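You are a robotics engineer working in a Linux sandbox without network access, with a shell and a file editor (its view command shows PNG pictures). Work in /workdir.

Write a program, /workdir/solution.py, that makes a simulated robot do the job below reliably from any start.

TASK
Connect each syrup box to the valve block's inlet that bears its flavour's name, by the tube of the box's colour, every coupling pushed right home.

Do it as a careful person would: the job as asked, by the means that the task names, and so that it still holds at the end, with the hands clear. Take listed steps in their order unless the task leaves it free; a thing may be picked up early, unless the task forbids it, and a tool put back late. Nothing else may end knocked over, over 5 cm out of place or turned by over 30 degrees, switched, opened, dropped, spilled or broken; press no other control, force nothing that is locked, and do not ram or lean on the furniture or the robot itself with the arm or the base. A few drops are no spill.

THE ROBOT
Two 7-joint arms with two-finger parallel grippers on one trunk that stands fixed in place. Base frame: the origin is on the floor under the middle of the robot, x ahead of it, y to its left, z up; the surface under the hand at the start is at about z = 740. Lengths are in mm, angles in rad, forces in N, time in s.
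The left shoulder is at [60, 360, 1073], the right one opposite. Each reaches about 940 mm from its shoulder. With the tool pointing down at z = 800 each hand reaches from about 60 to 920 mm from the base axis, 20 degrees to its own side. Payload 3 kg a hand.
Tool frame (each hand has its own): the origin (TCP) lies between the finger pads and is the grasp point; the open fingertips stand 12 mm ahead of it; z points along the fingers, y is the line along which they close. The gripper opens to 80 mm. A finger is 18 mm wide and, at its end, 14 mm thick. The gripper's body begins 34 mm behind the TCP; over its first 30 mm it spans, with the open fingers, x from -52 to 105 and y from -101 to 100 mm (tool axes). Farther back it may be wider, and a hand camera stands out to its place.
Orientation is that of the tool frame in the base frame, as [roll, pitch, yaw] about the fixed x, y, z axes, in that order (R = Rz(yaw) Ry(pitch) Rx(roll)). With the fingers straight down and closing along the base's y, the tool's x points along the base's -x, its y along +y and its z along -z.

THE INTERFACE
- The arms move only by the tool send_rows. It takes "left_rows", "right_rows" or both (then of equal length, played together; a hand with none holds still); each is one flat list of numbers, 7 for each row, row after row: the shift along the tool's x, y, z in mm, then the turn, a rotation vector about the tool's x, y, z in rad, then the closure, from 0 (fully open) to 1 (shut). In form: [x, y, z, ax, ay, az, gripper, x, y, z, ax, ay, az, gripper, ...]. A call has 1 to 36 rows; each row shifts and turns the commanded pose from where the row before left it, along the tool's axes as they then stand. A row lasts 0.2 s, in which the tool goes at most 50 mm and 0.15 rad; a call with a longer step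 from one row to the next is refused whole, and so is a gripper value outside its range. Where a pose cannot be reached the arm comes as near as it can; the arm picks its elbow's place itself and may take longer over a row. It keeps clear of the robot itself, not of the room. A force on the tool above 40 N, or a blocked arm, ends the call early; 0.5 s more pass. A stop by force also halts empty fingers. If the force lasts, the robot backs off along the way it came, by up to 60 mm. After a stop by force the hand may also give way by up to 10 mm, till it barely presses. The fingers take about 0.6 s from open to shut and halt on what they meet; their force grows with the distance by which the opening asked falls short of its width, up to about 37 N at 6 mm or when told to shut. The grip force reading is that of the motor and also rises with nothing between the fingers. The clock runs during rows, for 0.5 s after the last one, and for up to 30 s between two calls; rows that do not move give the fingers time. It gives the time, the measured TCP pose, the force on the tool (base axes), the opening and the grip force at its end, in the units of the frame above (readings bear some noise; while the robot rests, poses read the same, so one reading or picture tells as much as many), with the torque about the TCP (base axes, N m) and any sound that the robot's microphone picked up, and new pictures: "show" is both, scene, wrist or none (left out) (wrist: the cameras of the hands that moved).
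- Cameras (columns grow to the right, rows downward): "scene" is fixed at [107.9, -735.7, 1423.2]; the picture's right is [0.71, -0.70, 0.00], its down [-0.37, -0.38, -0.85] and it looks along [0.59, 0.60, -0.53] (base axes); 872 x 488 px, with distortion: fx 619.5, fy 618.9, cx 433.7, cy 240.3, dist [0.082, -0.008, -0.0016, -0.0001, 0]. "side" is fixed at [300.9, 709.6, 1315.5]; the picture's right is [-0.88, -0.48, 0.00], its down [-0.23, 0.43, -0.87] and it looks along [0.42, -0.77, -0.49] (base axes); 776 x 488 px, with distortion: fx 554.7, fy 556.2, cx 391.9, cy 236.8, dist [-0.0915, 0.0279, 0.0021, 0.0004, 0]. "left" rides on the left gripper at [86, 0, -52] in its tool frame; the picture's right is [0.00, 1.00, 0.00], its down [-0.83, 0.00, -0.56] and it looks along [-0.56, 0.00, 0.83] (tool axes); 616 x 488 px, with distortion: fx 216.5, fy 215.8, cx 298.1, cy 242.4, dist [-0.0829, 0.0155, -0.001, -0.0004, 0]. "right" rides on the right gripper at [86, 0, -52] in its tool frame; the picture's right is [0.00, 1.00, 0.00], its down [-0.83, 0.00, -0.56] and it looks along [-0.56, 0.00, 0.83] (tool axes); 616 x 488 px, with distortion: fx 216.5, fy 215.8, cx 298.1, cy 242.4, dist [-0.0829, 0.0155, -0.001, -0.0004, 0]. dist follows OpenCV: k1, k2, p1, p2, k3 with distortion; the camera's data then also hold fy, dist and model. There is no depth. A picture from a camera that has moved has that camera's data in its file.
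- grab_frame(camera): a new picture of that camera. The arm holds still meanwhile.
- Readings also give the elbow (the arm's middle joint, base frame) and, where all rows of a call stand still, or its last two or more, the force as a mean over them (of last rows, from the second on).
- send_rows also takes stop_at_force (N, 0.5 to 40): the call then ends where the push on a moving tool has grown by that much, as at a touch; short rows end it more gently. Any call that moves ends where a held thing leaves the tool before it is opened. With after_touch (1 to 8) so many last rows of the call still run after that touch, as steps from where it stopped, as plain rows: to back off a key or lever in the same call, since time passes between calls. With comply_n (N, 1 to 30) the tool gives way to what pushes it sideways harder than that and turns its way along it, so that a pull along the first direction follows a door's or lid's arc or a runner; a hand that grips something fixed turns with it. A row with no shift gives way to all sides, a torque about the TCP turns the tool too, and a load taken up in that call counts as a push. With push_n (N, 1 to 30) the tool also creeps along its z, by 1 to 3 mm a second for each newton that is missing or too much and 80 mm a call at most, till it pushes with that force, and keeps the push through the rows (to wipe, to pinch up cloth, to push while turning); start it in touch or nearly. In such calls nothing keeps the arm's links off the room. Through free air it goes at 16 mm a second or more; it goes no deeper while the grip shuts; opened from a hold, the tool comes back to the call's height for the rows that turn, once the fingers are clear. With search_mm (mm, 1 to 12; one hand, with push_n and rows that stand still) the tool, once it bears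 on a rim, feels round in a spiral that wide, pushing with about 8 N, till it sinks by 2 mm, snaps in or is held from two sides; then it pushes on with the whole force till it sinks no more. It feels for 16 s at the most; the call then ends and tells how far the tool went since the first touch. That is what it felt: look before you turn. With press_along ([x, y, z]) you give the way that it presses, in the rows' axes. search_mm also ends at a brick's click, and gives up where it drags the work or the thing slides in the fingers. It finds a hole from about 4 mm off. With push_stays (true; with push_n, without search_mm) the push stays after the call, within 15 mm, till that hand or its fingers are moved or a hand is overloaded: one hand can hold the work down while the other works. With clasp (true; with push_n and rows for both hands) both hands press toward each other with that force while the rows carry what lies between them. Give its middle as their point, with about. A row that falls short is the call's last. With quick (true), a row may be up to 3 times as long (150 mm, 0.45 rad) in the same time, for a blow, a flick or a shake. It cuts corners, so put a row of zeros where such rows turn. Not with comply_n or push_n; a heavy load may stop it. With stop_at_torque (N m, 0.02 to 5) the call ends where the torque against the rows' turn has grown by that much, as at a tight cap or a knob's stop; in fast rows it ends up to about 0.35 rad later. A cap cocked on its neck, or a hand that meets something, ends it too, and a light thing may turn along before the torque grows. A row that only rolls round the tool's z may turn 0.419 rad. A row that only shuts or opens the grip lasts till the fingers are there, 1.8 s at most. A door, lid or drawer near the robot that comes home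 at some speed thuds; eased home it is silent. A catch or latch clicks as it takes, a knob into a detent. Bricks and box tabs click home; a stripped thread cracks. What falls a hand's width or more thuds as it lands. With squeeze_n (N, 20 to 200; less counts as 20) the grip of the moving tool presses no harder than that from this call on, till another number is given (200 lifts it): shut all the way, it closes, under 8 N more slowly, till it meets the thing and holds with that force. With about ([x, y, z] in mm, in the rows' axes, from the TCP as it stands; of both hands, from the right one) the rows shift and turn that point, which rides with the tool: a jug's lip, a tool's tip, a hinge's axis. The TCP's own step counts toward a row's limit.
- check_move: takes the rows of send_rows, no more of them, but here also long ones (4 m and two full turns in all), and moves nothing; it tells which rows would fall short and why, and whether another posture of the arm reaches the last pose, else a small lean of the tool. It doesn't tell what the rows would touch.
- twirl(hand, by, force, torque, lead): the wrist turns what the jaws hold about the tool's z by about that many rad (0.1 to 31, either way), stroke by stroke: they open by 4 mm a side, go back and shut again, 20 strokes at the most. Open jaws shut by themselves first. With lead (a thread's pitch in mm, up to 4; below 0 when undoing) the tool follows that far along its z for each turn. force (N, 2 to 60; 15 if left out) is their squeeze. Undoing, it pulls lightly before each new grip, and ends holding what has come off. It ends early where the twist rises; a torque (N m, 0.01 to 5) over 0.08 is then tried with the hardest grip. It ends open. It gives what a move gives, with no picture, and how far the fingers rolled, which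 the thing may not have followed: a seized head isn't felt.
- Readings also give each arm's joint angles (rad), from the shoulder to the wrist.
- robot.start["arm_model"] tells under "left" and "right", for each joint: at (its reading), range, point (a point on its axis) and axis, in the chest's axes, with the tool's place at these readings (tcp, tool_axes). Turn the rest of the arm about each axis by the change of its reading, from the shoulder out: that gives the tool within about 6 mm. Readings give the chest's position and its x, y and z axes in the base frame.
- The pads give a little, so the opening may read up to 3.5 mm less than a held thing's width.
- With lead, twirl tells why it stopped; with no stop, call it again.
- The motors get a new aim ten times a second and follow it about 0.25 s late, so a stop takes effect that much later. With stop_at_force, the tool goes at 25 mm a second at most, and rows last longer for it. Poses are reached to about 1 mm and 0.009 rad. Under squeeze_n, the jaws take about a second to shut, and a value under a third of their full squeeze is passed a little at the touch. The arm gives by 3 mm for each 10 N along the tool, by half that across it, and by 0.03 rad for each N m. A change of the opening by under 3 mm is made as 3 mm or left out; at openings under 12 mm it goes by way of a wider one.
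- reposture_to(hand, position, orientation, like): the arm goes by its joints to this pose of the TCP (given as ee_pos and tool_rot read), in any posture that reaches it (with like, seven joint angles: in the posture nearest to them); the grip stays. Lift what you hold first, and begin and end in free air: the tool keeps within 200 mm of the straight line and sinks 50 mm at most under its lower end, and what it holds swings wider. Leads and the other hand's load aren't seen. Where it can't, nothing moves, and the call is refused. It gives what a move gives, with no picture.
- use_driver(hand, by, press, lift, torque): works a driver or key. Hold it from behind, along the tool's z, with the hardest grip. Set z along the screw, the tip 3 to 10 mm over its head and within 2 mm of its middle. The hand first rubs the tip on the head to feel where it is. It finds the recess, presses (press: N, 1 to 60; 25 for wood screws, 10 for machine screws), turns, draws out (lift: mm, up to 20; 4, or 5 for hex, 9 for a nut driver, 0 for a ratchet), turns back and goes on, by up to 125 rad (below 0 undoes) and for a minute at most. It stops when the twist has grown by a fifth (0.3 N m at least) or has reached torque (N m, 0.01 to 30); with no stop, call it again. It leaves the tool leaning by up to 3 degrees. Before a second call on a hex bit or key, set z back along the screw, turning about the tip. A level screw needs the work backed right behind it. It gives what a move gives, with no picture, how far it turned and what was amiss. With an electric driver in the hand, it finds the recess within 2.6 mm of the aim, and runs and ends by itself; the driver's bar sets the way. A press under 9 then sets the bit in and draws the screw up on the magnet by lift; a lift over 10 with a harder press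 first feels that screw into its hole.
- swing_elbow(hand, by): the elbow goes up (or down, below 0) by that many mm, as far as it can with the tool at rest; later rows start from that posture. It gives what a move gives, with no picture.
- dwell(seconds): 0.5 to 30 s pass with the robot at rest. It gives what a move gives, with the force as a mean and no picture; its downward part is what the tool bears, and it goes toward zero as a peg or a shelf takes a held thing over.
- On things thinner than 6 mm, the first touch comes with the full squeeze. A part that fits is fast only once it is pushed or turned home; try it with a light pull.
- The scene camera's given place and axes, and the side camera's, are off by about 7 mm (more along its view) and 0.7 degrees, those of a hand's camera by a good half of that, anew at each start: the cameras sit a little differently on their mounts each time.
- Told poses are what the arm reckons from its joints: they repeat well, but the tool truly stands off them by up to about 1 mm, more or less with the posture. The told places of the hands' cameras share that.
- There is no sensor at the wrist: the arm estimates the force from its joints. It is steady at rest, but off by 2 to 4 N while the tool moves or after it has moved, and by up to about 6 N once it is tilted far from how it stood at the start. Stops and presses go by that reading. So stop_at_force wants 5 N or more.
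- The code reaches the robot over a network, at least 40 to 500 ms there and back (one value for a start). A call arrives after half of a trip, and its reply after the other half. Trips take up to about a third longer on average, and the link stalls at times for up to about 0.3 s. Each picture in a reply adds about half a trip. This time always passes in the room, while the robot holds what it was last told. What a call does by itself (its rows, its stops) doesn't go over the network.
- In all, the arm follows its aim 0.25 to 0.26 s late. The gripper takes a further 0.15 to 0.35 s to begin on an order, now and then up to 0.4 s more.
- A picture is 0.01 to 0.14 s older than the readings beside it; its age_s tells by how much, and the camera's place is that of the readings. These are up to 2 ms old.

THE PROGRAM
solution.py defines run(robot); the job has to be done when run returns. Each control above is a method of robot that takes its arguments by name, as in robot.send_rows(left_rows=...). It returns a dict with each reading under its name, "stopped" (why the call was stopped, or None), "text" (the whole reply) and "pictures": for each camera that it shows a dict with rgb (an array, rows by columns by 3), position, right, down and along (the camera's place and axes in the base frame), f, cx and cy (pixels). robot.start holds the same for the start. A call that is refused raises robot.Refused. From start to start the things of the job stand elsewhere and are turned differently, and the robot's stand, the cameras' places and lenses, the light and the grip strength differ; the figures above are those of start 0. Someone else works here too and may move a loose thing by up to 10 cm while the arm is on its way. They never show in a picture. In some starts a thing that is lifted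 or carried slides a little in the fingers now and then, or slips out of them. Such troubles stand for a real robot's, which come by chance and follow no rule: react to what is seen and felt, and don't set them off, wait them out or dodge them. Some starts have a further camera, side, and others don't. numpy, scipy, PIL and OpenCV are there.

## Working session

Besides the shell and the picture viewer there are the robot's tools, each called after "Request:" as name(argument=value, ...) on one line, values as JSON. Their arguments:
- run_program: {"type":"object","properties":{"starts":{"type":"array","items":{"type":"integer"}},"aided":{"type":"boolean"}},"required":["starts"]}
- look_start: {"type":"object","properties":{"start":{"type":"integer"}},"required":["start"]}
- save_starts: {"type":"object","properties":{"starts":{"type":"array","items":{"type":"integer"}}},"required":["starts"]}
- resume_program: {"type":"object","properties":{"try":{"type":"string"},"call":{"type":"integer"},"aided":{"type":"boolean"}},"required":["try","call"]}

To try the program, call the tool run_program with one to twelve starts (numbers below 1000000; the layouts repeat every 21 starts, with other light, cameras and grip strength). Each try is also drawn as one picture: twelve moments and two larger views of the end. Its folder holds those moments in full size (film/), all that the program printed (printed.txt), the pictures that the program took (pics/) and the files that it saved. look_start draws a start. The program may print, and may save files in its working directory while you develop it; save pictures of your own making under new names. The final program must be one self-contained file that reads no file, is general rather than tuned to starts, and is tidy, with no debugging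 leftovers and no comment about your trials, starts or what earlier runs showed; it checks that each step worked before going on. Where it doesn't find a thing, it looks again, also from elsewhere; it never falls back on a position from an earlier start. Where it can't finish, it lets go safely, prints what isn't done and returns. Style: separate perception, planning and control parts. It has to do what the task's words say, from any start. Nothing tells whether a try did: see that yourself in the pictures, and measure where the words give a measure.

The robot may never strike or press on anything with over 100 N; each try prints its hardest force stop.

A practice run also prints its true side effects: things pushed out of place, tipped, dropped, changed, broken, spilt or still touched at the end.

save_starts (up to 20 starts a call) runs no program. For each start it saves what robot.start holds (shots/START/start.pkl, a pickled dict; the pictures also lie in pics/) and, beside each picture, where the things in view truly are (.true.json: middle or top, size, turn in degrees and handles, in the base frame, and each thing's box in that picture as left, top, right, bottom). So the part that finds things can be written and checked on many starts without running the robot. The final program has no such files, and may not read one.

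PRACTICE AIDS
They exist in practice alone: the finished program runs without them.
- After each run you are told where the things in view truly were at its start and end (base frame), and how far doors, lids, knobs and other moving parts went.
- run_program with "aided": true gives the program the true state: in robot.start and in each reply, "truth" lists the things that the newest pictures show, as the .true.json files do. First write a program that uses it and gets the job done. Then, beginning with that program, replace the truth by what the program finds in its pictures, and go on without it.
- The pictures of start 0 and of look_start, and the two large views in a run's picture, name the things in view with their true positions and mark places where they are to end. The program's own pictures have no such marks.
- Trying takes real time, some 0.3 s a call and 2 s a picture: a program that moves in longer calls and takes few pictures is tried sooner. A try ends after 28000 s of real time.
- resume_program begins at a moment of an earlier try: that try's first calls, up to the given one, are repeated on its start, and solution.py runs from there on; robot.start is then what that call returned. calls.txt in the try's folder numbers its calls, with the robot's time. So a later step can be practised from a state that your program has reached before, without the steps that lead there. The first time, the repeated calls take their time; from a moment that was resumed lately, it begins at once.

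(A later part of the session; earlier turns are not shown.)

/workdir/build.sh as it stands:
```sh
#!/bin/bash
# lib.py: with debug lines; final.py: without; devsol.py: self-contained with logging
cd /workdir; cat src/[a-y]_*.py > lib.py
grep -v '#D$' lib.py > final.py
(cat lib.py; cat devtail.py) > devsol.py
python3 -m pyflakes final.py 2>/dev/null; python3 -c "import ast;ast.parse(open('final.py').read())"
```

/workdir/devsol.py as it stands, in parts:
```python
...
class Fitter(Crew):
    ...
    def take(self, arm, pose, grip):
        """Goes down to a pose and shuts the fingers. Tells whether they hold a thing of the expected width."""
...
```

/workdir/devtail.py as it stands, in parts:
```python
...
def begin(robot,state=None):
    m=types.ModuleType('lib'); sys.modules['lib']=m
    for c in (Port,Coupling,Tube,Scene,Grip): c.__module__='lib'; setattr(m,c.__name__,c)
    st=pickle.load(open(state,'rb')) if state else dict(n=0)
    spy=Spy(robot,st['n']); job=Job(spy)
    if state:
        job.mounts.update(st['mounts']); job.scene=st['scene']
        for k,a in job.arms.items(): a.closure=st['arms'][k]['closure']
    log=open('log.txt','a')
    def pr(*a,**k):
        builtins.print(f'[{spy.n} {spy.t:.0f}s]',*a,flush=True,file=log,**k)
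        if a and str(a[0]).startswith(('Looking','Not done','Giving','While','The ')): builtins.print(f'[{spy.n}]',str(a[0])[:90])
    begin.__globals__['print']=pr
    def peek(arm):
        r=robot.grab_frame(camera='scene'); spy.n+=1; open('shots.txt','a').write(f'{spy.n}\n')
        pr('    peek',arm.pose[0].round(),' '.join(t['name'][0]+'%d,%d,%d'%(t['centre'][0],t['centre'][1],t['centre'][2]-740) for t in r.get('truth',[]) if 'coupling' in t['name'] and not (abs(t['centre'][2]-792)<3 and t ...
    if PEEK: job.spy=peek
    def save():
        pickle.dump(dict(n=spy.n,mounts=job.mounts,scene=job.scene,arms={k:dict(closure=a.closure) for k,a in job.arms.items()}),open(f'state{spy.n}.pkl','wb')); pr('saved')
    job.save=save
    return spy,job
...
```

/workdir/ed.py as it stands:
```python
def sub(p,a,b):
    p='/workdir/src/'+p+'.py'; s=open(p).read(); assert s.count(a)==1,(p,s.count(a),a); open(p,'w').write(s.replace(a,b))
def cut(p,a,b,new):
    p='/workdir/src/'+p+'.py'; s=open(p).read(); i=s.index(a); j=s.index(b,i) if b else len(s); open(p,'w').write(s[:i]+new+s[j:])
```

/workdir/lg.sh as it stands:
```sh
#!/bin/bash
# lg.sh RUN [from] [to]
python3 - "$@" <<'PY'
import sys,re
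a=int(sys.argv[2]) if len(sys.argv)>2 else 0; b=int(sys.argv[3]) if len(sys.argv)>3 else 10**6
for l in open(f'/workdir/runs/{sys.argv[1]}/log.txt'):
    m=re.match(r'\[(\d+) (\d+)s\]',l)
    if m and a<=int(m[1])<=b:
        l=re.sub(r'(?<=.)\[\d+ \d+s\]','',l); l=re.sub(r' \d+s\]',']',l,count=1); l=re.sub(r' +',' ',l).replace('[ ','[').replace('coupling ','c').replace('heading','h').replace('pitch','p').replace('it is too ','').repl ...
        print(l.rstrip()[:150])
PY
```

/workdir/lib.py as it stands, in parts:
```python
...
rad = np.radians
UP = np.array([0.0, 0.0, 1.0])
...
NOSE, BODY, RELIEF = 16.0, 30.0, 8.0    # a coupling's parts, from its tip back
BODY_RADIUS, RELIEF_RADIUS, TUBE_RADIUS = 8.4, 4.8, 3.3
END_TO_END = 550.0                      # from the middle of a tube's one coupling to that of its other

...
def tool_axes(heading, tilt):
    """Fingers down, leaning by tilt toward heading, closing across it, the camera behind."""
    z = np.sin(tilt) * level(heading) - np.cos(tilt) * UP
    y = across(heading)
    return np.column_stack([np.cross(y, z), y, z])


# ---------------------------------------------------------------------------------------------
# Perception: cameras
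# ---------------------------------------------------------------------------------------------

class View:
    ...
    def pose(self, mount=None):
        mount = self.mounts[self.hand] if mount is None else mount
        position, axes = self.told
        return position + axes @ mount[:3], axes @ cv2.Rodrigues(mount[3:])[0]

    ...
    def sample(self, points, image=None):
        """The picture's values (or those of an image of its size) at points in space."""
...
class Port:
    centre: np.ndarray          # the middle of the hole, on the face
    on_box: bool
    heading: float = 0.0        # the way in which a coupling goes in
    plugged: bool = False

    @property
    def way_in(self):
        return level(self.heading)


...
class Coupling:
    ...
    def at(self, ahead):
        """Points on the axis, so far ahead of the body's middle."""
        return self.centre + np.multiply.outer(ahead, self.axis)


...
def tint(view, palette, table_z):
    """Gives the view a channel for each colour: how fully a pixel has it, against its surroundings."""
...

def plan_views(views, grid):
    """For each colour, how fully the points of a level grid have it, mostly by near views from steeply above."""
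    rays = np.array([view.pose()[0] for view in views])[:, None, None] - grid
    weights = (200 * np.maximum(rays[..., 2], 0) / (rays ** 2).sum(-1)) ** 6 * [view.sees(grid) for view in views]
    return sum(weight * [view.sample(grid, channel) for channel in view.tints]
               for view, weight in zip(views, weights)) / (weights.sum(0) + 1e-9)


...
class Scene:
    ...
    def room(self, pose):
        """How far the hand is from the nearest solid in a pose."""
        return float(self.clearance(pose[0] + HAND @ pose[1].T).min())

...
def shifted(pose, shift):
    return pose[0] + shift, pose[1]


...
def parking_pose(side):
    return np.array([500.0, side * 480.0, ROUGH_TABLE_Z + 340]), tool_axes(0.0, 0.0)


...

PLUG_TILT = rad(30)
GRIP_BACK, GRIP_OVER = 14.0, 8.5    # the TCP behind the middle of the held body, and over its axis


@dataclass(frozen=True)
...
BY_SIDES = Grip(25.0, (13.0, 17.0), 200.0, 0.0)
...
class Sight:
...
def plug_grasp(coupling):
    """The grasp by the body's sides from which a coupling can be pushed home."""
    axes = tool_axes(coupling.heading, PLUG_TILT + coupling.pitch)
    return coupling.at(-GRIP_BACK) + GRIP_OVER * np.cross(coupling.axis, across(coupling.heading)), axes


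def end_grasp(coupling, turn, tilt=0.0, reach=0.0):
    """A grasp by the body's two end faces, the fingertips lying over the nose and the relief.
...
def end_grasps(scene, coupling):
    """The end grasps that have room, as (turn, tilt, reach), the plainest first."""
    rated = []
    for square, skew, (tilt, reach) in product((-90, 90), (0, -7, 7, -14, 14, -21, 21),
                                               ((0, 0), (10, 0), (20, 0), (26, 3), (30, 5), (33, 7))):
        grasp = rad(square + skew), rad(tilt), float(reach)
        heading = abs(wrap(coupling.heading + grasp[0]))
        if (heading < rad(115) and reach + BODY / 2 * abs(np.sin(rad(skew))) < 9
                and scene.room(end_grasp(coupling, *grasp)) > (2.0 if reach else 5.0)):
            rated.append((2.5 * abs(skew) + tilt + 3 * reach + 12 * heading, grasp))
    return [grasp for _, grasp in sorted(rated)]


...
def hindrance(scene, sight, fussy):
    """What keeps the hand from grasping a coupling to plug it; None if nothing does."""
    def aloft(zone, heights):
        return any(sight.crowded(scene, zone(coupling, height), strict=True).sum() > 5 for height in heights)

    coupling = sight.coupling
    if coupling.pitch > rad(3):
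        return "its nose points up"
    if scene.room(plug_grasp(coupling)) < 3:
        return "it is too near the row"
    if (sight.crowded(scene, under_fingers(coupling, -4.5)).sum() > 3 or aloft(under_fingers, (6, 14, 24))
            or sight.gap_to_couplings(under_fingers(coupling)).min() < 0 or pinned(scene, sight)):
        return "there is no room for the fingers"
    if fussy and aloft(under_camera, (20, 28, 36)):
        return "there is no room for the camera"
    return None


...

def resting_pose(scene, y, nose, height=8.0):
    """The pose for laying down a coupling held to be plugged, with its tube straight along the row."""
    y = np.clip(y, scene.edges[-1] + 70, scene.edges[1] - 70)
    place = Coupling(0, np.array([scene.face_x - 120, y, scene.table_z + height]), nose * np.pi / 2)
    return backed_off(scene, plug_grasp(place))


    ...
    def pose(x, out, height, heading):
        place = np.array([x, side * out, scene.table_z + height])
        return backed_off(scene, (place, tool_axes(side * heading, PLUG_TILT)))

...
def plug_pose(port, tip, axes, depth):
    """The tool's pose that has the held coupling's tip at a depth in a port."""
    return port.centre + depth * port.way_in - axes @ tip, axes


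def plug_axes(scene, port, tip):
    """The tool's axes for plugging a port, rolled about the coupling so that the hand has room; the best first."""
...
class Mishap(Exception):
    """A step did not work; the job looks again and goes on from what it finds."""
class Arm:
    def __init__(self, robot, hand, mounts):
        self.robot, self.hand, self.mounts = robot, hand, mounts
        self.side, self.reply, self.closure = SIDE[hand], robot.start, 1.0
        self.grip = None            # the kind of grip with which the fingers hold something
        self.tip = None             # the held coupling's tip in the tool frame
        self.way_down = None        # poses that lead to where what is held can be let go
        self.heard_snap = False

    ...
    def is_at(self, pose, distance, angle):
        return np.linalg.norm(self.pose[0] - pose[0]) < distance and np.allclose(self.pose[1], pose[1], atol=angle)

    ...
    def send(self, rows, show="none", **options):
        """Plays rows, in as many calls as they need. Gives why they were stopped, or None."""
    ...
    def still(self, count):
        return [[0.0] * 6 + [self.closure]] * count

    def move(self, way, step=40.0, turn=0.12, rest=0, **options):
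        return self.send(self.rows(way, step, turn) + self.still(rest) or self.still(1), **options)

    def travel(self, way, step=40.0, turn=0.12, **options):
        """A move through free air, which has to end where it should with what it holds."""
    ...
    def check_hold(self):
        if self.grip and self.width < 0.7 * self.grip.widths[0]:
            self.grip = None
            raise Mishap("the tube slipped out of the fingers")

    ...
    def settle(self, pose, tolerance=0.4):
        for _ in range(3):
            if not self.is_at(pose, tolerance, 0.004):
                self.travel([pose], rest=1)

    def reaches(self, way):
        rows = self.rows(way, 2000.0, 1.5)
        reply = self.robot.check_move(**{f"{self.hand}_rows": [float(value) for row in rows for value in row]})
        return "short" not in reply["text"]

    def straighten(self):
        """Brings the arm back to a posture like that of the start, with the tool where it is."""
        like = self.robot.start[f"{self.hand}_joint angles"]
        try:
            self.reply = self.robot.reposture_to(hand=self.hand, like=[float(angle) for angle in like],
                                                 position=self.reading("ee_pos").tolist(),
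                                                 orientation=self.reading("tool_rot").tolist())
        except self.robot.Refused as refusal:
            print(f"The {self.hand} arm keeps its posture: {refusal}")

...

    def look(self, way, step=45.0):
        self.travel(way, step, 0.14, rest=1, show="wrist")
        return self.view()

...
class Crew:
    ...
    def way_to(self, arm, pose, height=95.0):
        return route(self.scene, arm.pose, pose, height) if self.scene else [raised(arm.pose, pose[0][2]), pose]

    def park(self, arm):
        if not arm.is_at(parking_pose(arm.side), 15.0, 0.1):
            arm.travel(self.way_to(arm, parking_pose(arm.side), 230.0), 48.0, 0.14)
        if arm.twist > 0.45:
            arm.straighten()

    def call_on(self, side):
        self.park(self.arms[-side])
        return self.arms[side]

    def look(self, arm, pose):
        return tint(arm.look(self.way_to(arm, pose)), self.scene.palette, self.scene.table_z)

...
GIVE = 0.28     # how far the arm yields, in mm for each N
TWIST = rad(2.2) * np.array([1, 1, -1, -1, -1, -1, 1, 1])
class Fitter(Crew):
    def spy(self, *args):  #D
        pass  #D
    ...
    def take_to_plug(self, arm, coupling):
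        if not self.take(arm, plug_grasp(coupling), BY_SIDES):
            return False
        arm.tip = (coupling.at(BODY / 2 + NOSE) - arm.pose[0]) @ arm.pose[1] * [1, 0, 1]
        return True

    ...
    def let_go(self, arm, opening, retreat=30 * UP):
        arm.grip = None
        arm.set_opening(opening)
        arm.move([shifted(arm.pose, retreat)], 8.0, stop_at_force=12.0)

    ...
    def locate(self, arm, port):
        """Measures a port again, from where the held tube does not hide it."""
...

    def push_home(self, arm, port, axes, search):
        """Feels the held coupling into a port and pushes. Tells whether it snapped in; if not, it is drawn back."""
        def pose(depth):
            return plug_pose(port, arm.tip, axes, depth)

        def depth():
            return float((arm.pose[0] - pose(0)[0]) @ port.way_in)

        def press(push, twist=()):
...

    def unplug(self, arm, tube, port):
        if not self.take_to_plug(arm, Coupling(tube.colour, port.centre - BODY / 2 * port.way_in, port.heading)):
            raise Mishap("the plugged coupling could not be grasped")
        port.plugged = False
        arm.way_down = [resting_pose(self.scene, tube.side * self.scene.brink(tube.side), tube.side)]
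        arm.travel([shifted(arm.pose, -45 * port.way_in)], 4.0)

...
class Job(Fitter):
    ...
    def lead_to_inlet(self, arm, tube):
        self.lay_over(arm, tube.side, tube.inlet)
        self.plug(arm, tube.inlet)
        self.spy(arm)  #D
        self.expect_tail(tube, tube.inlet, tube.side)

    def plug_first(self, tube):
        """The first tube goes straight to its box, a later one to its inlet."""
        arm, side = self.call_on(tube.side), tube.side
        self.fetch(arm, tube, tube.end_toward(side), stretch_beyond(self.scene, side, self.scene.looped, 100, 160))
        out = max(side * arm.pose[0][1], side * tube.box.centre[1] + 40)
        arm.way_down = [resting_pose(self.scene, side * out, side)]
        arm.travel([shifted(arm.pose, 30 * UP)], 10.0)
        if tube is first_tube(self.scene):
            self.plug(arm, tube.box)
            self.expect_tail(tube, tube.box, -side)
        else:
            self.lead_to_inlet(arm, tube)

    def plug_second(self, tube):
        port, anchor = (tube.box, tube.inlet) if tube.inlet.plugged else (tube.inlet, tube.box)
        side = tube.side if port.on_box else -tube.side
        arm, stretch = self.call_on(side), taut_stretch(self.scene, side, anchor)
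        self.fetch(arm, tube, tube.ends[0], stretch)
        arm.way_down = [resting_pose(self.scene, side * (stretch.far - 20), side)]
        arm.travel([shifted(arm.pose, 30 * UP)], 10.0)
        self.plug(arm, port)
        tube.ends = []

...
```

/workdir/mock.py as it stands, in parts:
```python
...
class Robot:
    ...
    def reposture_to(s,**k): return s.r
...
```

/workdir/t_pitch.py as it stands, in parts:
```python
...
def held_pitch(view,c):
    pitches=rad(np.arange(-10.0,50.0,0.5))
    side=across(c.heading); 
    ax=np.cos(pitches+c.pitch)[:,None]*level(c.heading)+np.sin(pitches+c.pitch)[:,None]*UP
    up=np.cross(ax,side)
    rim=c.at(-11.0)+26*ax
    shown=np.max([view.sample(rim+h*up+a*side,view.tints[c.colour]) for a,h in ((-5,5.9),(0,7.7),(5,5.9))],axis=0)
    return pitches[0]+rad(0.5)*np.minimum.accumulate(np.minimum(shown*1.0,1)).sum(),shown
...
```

```bash
cd /workdir; python3 - <<'E'
from ed import *
sub('a_head','''END_TO_END = 550.0 ''','''PLUG_TILT = rad(30)                     # how far the fingers lean toward the nose of a coupling that they plug
PIVOT_BACK = 11.0                       # where it may pivot between them, behind the middle of its body
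END_TO_END = 550.0 ''')
sub('g_grasps','PLUG_TILT = rad(30)\n','')
sub('a_head','''    return np.column_stack([np.cross(y, z), y, z])
''','''    return np.column_stack([np.cross(y, z), y, z])


def in_hand(pivot, pitch, points=(BODY / 2 + NOSE, 0.0, 0.0)):
    """Where points of a held coupling, or its tip, are in the tool frame when its nose has pivoted up by pitch."""
    return pivot + np.add(points, [PIVOT_BACK, 0.0, 0.0]) @ tool_axes(0.0, PLUG_TILT - pitch)
''')
sub('e_tubes','''def plan_views(views, grid):''','''def held_pitch(view, pose, pivot, colour):
    """How far a held coupling has pivoted nose-up, by how much of its top the hand's camera sees from behind it.

    Small angles are lost in the blur of its outline, and count as none.
    """
    rim = [(BODY / 2, aside, over) for aside, over in ((-5.0, 5.9), (0.0, 7.7), (5.0, 5.9))]
    pitches = rad(np.arange(-10.0, 50.0, 0.5))
    rims = pose[0] + np.array([in_hand(pivot, pitch, rim) for pitch in pitches]) @ pose[1].T
    pitch = pitches[0] + rad(0.5) * np.minimum.accumulate(view.sample(rims, view.tints[colour]).max(1)).sum()
    print(f"  held pitch {np.degrees(pitch):.1f}")  #D
    return pitch - rad(2) if pitch > rad(6) else 0.0


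def plan_views(views, grid):''')
sub('g_grasps','PLUG_TILT + coupling.pitch)','PLUG_TILT + min(coupling.pitch, rad(3)))')
sub('g_grasps','''    if coupling.pitch > rad(3):''','''    if coupling.pitch > (rad(3) if fussy else MOST_PITCH):''')
sub('g_grasps','''GRIP_BACK, GRIP_OVER = 14.0, 8.5    # the TCP behind the middle of the held body, and over its axis
''','''GRIP_BACK, GRIP_OVER = 14.0, 8.5    # the TCP behind the middle of the held body, and over its axis
MOST_PITCH = rad(22)                # with which a held coupling can still be set into a port and levelled there
''')
sub('g_grasps','''    for square, skew, (tilt, reach) in product((-90, 90), (0, -7, 7, -14, 14, -21, 21),
                                               ((0, 0), (10, 0), (20, 0), (26, 3), (30, 5), (33, 7))):
''','''    leans = (0, 0), (10, 0), (20, 0), (26, 3), (30, 5), (33, 7)
    for square, skew, (tilt, reach) in product((-90, 90), (0, -7, 7), leans):
''')
sub('g_grasps','''        if (heading < rad(115) and reach + BODY / 2 * abs(np.sin(rad(skew))) < 9
                and scene.room(end_grasp(coupling, *grasp)) > (2.0 if reach else 5.0)):
''','''        if heading < rad(115) and scene.room(end_grasp(coupling, *grasp)) > (2.0 if reach else 5.0):
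''')
sub('g_grasps','''def resting_pose(scene, y, nose, height=8.0):
    """The pose for laying down a coupling held to be plugged, with its tube straight along the row."""''','''def resting_pose(scene, y, nose, height=30.0):
    """Where to let go of a coupling held to be plugged: its tube straight along the row, and too high to kink it."""''')
sub('h_arm','''        self.tip = None             # the held coupling's tip in the tool frame''','''        self.pivot = None           # where a coupling that is held to be plugged may pivot, in the tool frame''')
sub('j_hands','''        arm.tip = (coupling.at(BODY / 2 + NOSE) - arm.pose[0]) @ arm.pose[1] * [1, 0, 1]''','''        arm.pivot = (coupling.at(-PIVOT_BACK) - arm.pose[0]) @ arm.pose[1] * [1, 0, 1]''')
cut('j_hands','    def push_home(','    def unplug(','''    def set_in(self, arm, colour, port, axes, search):
        """Feels the held coupling's tip into a port. Gives the force that the arm reads with no push."""
        level_tip = in_hand(arm.pivot, 0.0)
        before = shifted(plug_pose(port, level_tip, axes, -50), 25 * UP)
        far = np.linalg.norm(arm.pose[0] - before[0]) > 70
        view = tint(arm.look(self.way_to(arm, before, 120.0 * far), 20.0), self.scene.palette, self.scene.table_z)
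        pitch = held_pitch(view, arm.pose, arm.pivot, colour)
        if pitch > MOST_PITCH:
            raise Mishap("the coupling has turned in the fingers")
        near, nearer = (plug_pose(port, in_hand(arm.pivot, pitch), axes, depth) for depth in (-30, -8))
        arm.travel([near], 20.0, rest=1)
        unloaded, arm.heard_snap = arm.force, False
        if not arm.move([nearer], 5.0, stop_at_force=10.0, rest=1):
            arm.settle(nearer)
            unloaded = arm.force
        arm.send(arm.still(3), push_n=8.0, search_mm=search, press_along=(axes.T @ port.way_in).tolist())
        return unloaded

    def push_home(self, arm, port, axes, unloaded):
        """Levels a coupling whose tip is in a port, and pushes. Tells whether it snapped in; if not, draws it back.

        Where the tip has stayed on the rim it is not pushed, which would only turn the coupling in the fingers.
        """
        def offset():
            """Where the hand has got to: how deep, how far aside and how far up."""
            return (arm.pose[0] - plug_pose(port, tip, axes, 0.0)[0]) @ frame

        def press(push, twist=()):
            """Steers the force toward a straight push; twisting to and fro takes the friction out of it."""
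            to_tool = arm.pose[1].T
            rows = [[*to_tool @ (GIVE * (arm.force - unloaded + push * port.way_in)), 0, 0, 0, 1.0]]
            rows += [[0, 0, 0, *to_tool @ (angle * port.way_in), 1.0] for angle in twist]
            arm.send(rows + arm.still(2), about=tip.tolist())
            arm.check_hold()
            log.append(f"{offset()[0]:.1f}/{(arm.force - unloaded) @ port.way_in:.0f}{'!' * ('snap' in arm.reply['text'])}")  #D

        tip, frame = in_hand(arm.pivot, 0.0), axes @ tool_axes(0.0, PLUG_TILT).T
        depth, aside, up = offset()
        log = [f"found {depth:.1f} off {np.array([0, aside, up]).round(1)}"]  #D
        if depth > 8.5 or (depth > 2 and abs(aside) < 2.6):
            if abs(up) > 2.5 and not arm.heard_snap:
                arm.move([shifted(arm.pose, -up * frame[:, 2])], 1.5, stop_at_force=15.0, rest=1)
            for _ in range(3):
                if offset()[0] < 9 and not arm.heard_snap:
                    press(9.0, TWIST)
            depth = offset()[0]
            for push in (13, 15, 16, 17, 18, 19, 20, 21, 22):
                if depth > 7.8 and offset()[0] < min(depth + 8, NOSE + 7) and not arm.heard_snap:
                    press(push, TWIST)
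        if arm.heard_snap:
            press(10.0)
            press(0.0)
        else:
            arm.travel([shifted(arm.pose, -(offset()[0] + 30) * port.way_in)], 4.0)
        print('   ', *log, arm.heard_snap)  #D
        return arm.heard_snap

    def plug(self, arm, tube, port):
        tip = in_hand(arm.pivot, 0.0)
        for search in (6.0, 11.0):
            if port.on_box or search > 6:
                self.locate(arm, port)
            axes = next((axes for axes in plug_axes(self.scene, port, tip)[:8]
                         if arm.reaches([plug_pose(port, tip, axes, depth) for depth in (-30, NOSE + 12)])), None)
            if axes is None:
                raise Mishap("the port is out of reach")
            if self.push_home(arm, port, axes, self.set_in(arm, tube.colour, port, axes, search)):
                port.plugged = True
                return self.let_go(arm, BY_SIDES.opening, -50 * axes[:, 2])
        raise Mishap("the coupling did not snap into the port")

''')
sub('k_job','self.plug(arm, tube.inlet)','self.plug(arm, tube, tube.inlet)')
sub('k_job','self.plug(arm, tube.box)','self.plug(arm, tube, tube.box)')
sub('k_job','self.plug(arm, port)','self.plug(arm, tube, port)')
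sub('h_arm','''    def look(self, way, step=45.0):
        self.travel(way, step, 0.14, rest=1, show="wrist")''','''    def look(self, way, step=45.0, turn=0.14):
        self.travel(way, step, turn, rest=1, show="wrist")''')
sub('j_hands','''        view = tint(arm.look(self.way_to(arm, before, 120.0 * far), 20.0), self.scene.palette, self.scene.table_z)
        pitch = held_pitch(view, arm.pose, arm.pivot, colour)''','''        view = arm.look(self.way_to(arm, before, 120.0 * far), 20.0, 0.08)
        pitch = held_pitch(tint(view, self.scene.palette, self.scene.table_z), arm.pose, arm.pivot, colour)''')
E
./build.sh; python3 t_names.py; awk 'length>120' final.py; grep -n "arm.tip\|\.tip" src/*.py; python3 - <<'E'
from lib import *
np.set_printoptions(precision=2,suppress=True)
axes=tool_axes(0.3,PLUG_TILT); print(axes@tool_axes(0,PLUG_TILT).T)
c=Coupling(0,np.array([600,0,748.]),0.3); p,R=plug_grasp(c); pv=(c.at(-11.)-p)@R
print(p+R@in_hand(pv,0), c.at(31.), p+R@in_hand(pv,0.2))
E
ls runs/037_start124/state*; ./lg.sh 037_start124 1225 1275 | grep -v rolls; ./lg.sh 037_start124 235 262
```

```text
[[ 0.96 -0.3  -0.  ]
 [ 0.3   0.96 -0.  ]
 [-0.    0.    1.  ]]
[629.62   9.16 748.  ] [629.62   9.16 748.  ] [628.82   8.91 756.34]
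runs/037_start124/state1016.pkl
runs/037_start124/state103.pkl
runs/037_start124/state1147.pkl
runs/037_start124/state1277.pkl
runs/037_start124/state1322.pkl
runs/037_start124/state135.pkl
runs/037_start124/state1352.pkl
runs/037_start124/state170.pkl
runs/037_start124/state199.pkl
runs/037_start124/state253.pkl
runs/037_start124/state258.pkl
runs/037_start124/state311.pkl
runs/037_start124/state366.pkl
runs/037_start124/state395.pkl
runs/037_start124/state43.pkl
runs/037_start124/state446.pkl
runs/037_start124/state470.pkl
runs/037_start124/state520.pkl
runs/037_start124/state571.pkl
runs/037_start124/state72.pkl
runs/037_start124/state727.pkl
runs/037_start124/state889.pkl
[1225] c3 at [602.7 -507.2 751.8], h -95 p 15: its nose points up
[1226] -> [692 -522] by [90 0]
[1233] grip [0.7 -0.5 -1 ] [-0.4 -2.4 1.9] 28.1
[1241] c3 at [692.4 -514.5 748.1], h -76 p 0: None
[1247] grip [0 0.4 0.6] [-0.1 -1.3 -0.5] 15.0
[1249] port off by [array([0.5, 0.1, 0 ])]
[1261] found 8.1 off [0 -5.8 -2.8] 8.2/-6 9.2/-8 10.4/-6 12.5/-8 15.2/-4 19.3/-5 False
[1262] port off by [array([1.3, 0.3, 0 ])]
[1271] found 23.6 off [0 3.2 3.9] False
[1271] Looking again, since the cdid not snap into the port.
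[239] grip [0.2 0.1 0.5] [-1.1 -2.3 0.1] 15.4
[241] port off by []
[242] port off by [array([0.6, -0 , 0 ])]
[242] rolls [(0, 0), (6, -6), (6, 6)]
[251] found 12.0 off [0 -0.5 0.3] 12.6/-9 13.2/-10 16.7/-7! 16.7/-9 16.7/-4 True
[253] saved
[258] Looking again, since the cwas not seen where it was expected.
[258] saved
```

```bash
cd /workdir; cat > setstate.sh <<'E'
#!/bin/bash
# setstate.sh RUN N [extra python]
cp devsol.py solution.py
echo "STATE='/workdir/runs/$1/state$2.pkl'" >> solution.py
[ -n "$3" ] && cat $3 >> solution.py
true
E
chmod +x setstate.sh; ./setstate.sh 037_start124 571; sed -n '569,573p' runs/037_start124/calls.txt
```

```text
569 1504.6 s send_rows
570 1506.3 s send_rows
571 1509.8 s send_rows
572 1513.5 s send_rows
573 1518.1 s reposture_to
```

Request:
resume_program(try="037_start124", call=571, aided=true)

```text
start 124: the program crashed; ended at 1562 s after 42 calls; force stops 0; side effects: none; picture: runs/038_start124/film.png
truly, at the start (base frame, mm): red tube middle [720.0, -3.0, 744.0]; red coupling middle [716.0, 271.0, 748.0], turned 93.0 degrees; red coupling middle [723.0, -277.0, 748.0], turned 9.0 degrees; yellow tube middle [637.0, 9.0, 744.0]; yellow coupling middle [635.0, 283.0, 748.0], turned 2.0 degrees; yellow coupling middle [636.0, -265.0, 748.0], turned 176.0 degrees; green tube middle [752.0, -85.0, 744.0]; green coupling middle [752.0, 189.0, 748.0], turned 86.0 degrees; green coupling middle [749.0, -359.0, 748.0], turned 9.0 degrees; blue tube middle [689.0, -125.0, 744.0]; blue coupling middle [691.0, 149.0, 748.0], turned 38.0 degrees; blue coupling middle [684.0, -400.0, 748.0], turned 33.0 degrees; purple tube middle [673.0, 40.0, 744.0]; purple coupling middle [679.0, 314.0, 748.0],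 turned 15.0 degrees; purple coupling middle [654.0, -234.0, 748.0], turned 66.0 degrees; tonic syrup box middle [880.0, 190.0, 840.0], turned -90.0 degrees
truly, at the end (base frame, mm): red tube middle [697.0, 207.0, 744.0]; red coupling middle [662.0, 478.0, 749.0], turned -176.0 degrees; red coupling middle [707.0, -66.0, 748.0], turned 18.0 degrees; yellow tube middle [657.0, 45.0, 769.0]; yellow coupling middle [784.0, -100.0, 792.0], turned 2.0 degrees; yellow coupling middle [784.0, 190.0, 792.0], turned -93.0 degrees; green tube middle [654.0, -52.0, 766.0]; green coupling middle [783.0, 80.0, 792.0], turned -87.0 degrees; green coupling middle [784.0, -184.0, 792.0], turned -91.0 degrees; blue tube middle [641.0, -239.0, 765.0]; blue coupling middle [632.0, -502.0, 749.0], turned 10.0 degrees; blue coupling middle [784.0, -58.0, 792.0], turned 108.0 degrees; purple tube middle [652.0, -267.0, 765.0]; purple coupling middle [784.0, -390.0, 792.0], turned -88.0 degrees; purple coupling middle [783.0, -142.0, 792.0], turned -140.0 degrees; lime syrup box middle [880.0, 80.0, 840.0], turned -90.0 degrees
[579] Looking again, since the right arm fell short.
[580] Looking again, since the right arm fell short.
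[581] Looking again, since the right arm fell short.
[582] Looking again, since the right arm fell short.
[590] Looking again, since the right arm fell short.
[591] Looking again, since the right arm fell short.
[592] Looking again, since the right arm fell short.
[600] Looking again, since the right arm fell short.
[601] Looking again, since the right arm fell short.
[602] Looking again, since the right arm fell short.
[603] Looking again, since the right arm fell short.
[611] Looking again, since the right arm fell short.
[613] The right arm is not parked: the right arm fell short.
[613] Not done: the tube of box 1 from the left is not in its box.
[613] Not done: the tube of box 1 from the left is not in its inlet.
[613] Not done: the tube of box 4 from the left is not in its box.
Traceback (most recent call last):
  File "solution.py", line 2047, in run
    job.work()
    ~~~~~~~~^^
  File "solution.py", line 1970, in work
    if not self.step():
           ~~~~~~~~~^^
  File "solution.py", line 1957, in step
    self.scan()
    ~~~~~~~~~^^
  File "solution.py", line 1573, in scan
    self.park(arm)
    ~~~~~~~~~^^^^^
  File "solution.py", line 1535, in park
    arm.travel(self.way_to(arm, parking_pose(arm.side), 230.0), 48.0, 0.14)
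    ~~~~~~~~~~^^^^^^^^^^^^^^^^^^^^^^^^^^^^^^^^^^^^^^^^^^^^^^^^^^^^^^^^^^^^^
  File "solution.py", line 1457, in travel
    raise Mishap(f"the {self.hand} arm fell short")
<run_path>.Mishap: the right arm fell short
```

```bash
cd /workdir; python3 - <<'E'
from ed import *
cut('i_eyes','    def park(self, arm):','    def call_on','''    def park(self, arm):
        """Takes an empty hand out of the way. An arm that has wound itself up is unwound, high over the table."""
        goal = parking_pose(arm.side)
        if not arm.is_at(goal, 15.0, 0.1):
            arm.move(self.way_to(arm, goal, 230.0), 48.0, 0.14)
        if arm.pose[0][2] > goal[0][2] - 60 and (arm.twist > 0.45 or not arm.is_at(goal, 25.0, 0.1)):
            arm.straighten(goal)
        if np.linalg.norm(arm.pose[0] - goal[0]) > 25:
            raise Mishap(f"the {arm.hand} arm did not get out of the way")

''')
cut('h_arm','    def straighten(self):','    @property\n    def twist','''    def straighten(self, pose):
        """Brings the arm to a pose near by in a posture like that of the start."""
        like = [float(angle) for angle in self.robot.start[f"{self.hand}_joint angles"]]
        try:
            self.reply = self.robot.reposture_to(hand=self.hand, like=like, position=pose[0].tolist(),
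                                                 orientation=Rotation.from_matrix(pose[1]).as_euler("xyz").tolist())
        except self.robot.Refused as refusal:
            print(f"The {self.hand} arm keeps its posture: {refusal}")

''')
s=open('devtail.py').read()
s=s.replace("""    if state:
        job.mounts""","""    if state:
        spy.start=dict(robot.start); spy.start['left_joint angles']=[0.243,0.232,0.08,1.571,-0.019,1.339,0.326]; spy.start['right_joint angles']=[0.065,-0.068,0.021,2.051,0.002,1.159,0.086]
        job.mounts""")
open('devtail.py','w').write(s)
E
./build.sh; python3 t_names.py; ./setstate.sh 037_start124 571
```

```text
(no output)
```

Request:
resume_program(try="037_start124", call=571, aided=true)

```text
start 124: the program ran to its end; ended at 1876 s after 127 calls; force stops 0; side effects: none; picture: runs/039_start124/film.png
truly, at the start (base frame, mm): red tube middle [720.0, -3.0, 744.0]; red coupling middle [716.0, 271.0, 748.0], turned 93.0 degrees; red coupling middle [723.0, -277.0, 748.0], turned 9.0 degrees; yellow tube middle [637.0, 9.0, 744.0]; yellow coupling middle [635.0, 283.0, 748.0], turned 2.0 degrees; yellow coupling middle [636.0, -265.0, 748.0], turned 176.0 degrees; green tube middle [752.0, -85.0, 744.0]; green coupling middle [752.0, 189.0, 748.0], turned 86.0 degrees; green coupling middle [749.0, -359.0, 748.0], turned 9.0 degrees; blue tube middle [689.0, -125.0, 744.0]; blue coupling middle [691.0, 149.0, 748.0], turned 38.0 degrees; blue coupling middle [684.0, -400.0, 748.0], turned 33.0 degrees; purple tube middle [673.0, 40.0, 744.0]; purple coupling middle [679.0, 314.0, 748.0], turned 15.0 degrees; purple coupling middle [654.0, -234.0, 748.0], turned 66.0 degrees; tonic syrup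 box middle [880.0, 190.0, 840.0], turned -90.0 degrees
truly, at the end (base frame, mm): red tube middle [644.0, 130.0, 769.0]; red coupling middle [784.0, -16.0, 792.0], turned 81.0 degrees; red coupling middle [750.0, 299.0, 792.0], turned 103.0 degrees; yellow tube middle [658.0, 45.0, 768.0]; yellow coupling middle [784.0, -100.0, 792.0], turned -1.0 degrees; yellow coupling middle [784.0, 190.0, 792.0], turned -93.0 degrees; green tube middle [654.0, -52.0, 765.0]; green coupling middle [783.0, 80.0, 792.0], turned -87.0 degrees; green coupling middle [784.0, -184.0, 792.0], turned -91.0 degrees; blue tube middle [650.0, -172.0, 768.0]; blue coupling middle [786.0, -280.0, 792.0], turned 87.0 degrees; blue coupling middle [784.0, -58.0, 792.0], turned 134.0 degrees; purple tube middle [652.0, -268.0, 766.0]; purple coupling middle [784.0, -390.0, 792.0], turned -83.0 degrees; purple coupling middle [783.0, -142.0, 792.0], turned -136.0 degrees
```

```bash
cd /workdir; ./lg.sh 039_start124 | grep -v "rolls\|saved\|peek"
```

```text
[584] scan 0~:707,-66/665,476 3:631,-498
[584] == tube 3
[588] c3 at [631.5 -497.8 748.1], h -82 p 0: None
[596] grip [0 -0.1 -0 ] [-0.5 -0.9 0.7] 15.0
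[598] port off by [array([2.3, 1.1, 0 ])]
[600] held p 4.0
[608] found 13.3 off [0 0.2 -0.2] 14.0/-9 14.9/-9 18.9/-6! 18.9/-8 18.9/-2 True
[621] scan 0~:707,-57/665,476
[621] == tube 0
[624] c0 at [663.1 474.7 748.1], h 98 p 0: None
[629] grip [-0.2 -0.4 -0.5] [0.4 -0.5 1.6] 14.7
[642] held p 4.3
[653] found 11.5 off [0 0.3 0 ] 12.4/-7 14.6/-7 16.9/-7! 16.9/-9 16.9/0 True
[661] c0 at [647.8 407.7 748.1], h 70 p 0: None
[667] grip [0.4 0.5 0.4] [-0.3 -0.2 0.9] 15.4
[669] port off by []
[670] port off by []
[671] port off by []
[672] port off by [array([-0., 0., 0])]
[674] held p 4.1
[684] found 10.8 off [0 -0 0.4] 11.7/-7 13.3/-9 17.1/-2! 17.1/-9 17.1/-2 True
[697] scan
```

```bash
cd /workdir; cat > hack1.py <<'E'

import random
_ths=[0,0,4,7,10,13,16,19,25,10,13]
def _take(self,arm,coupling):
    th=random.choice(_ths); print('  TRUE pitch',th, round(np.degrees(coupling.pitch)))
    p,R=plug_grasp(coupling); pv=coupling.at(-PIVOT_BACK); loc=(pv-p)@R
    R2=tool_axes(coupling.heading,PLUG_TILT+min(coupling.pitch,rad(3))-rad(th))
    if not self.take(arm,(pv-R2@loc,R2),BY_SIDES): return False
    arm.pivot=(pv-arm.pose[0])@arm.pose[1]*[1,0,1]
    return True
Fitter.take_to_plug=_take
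PEEK=False
E
cp devsol.py solution.py; cat hack1.py >> solution.py
```

```text
(no output)
```

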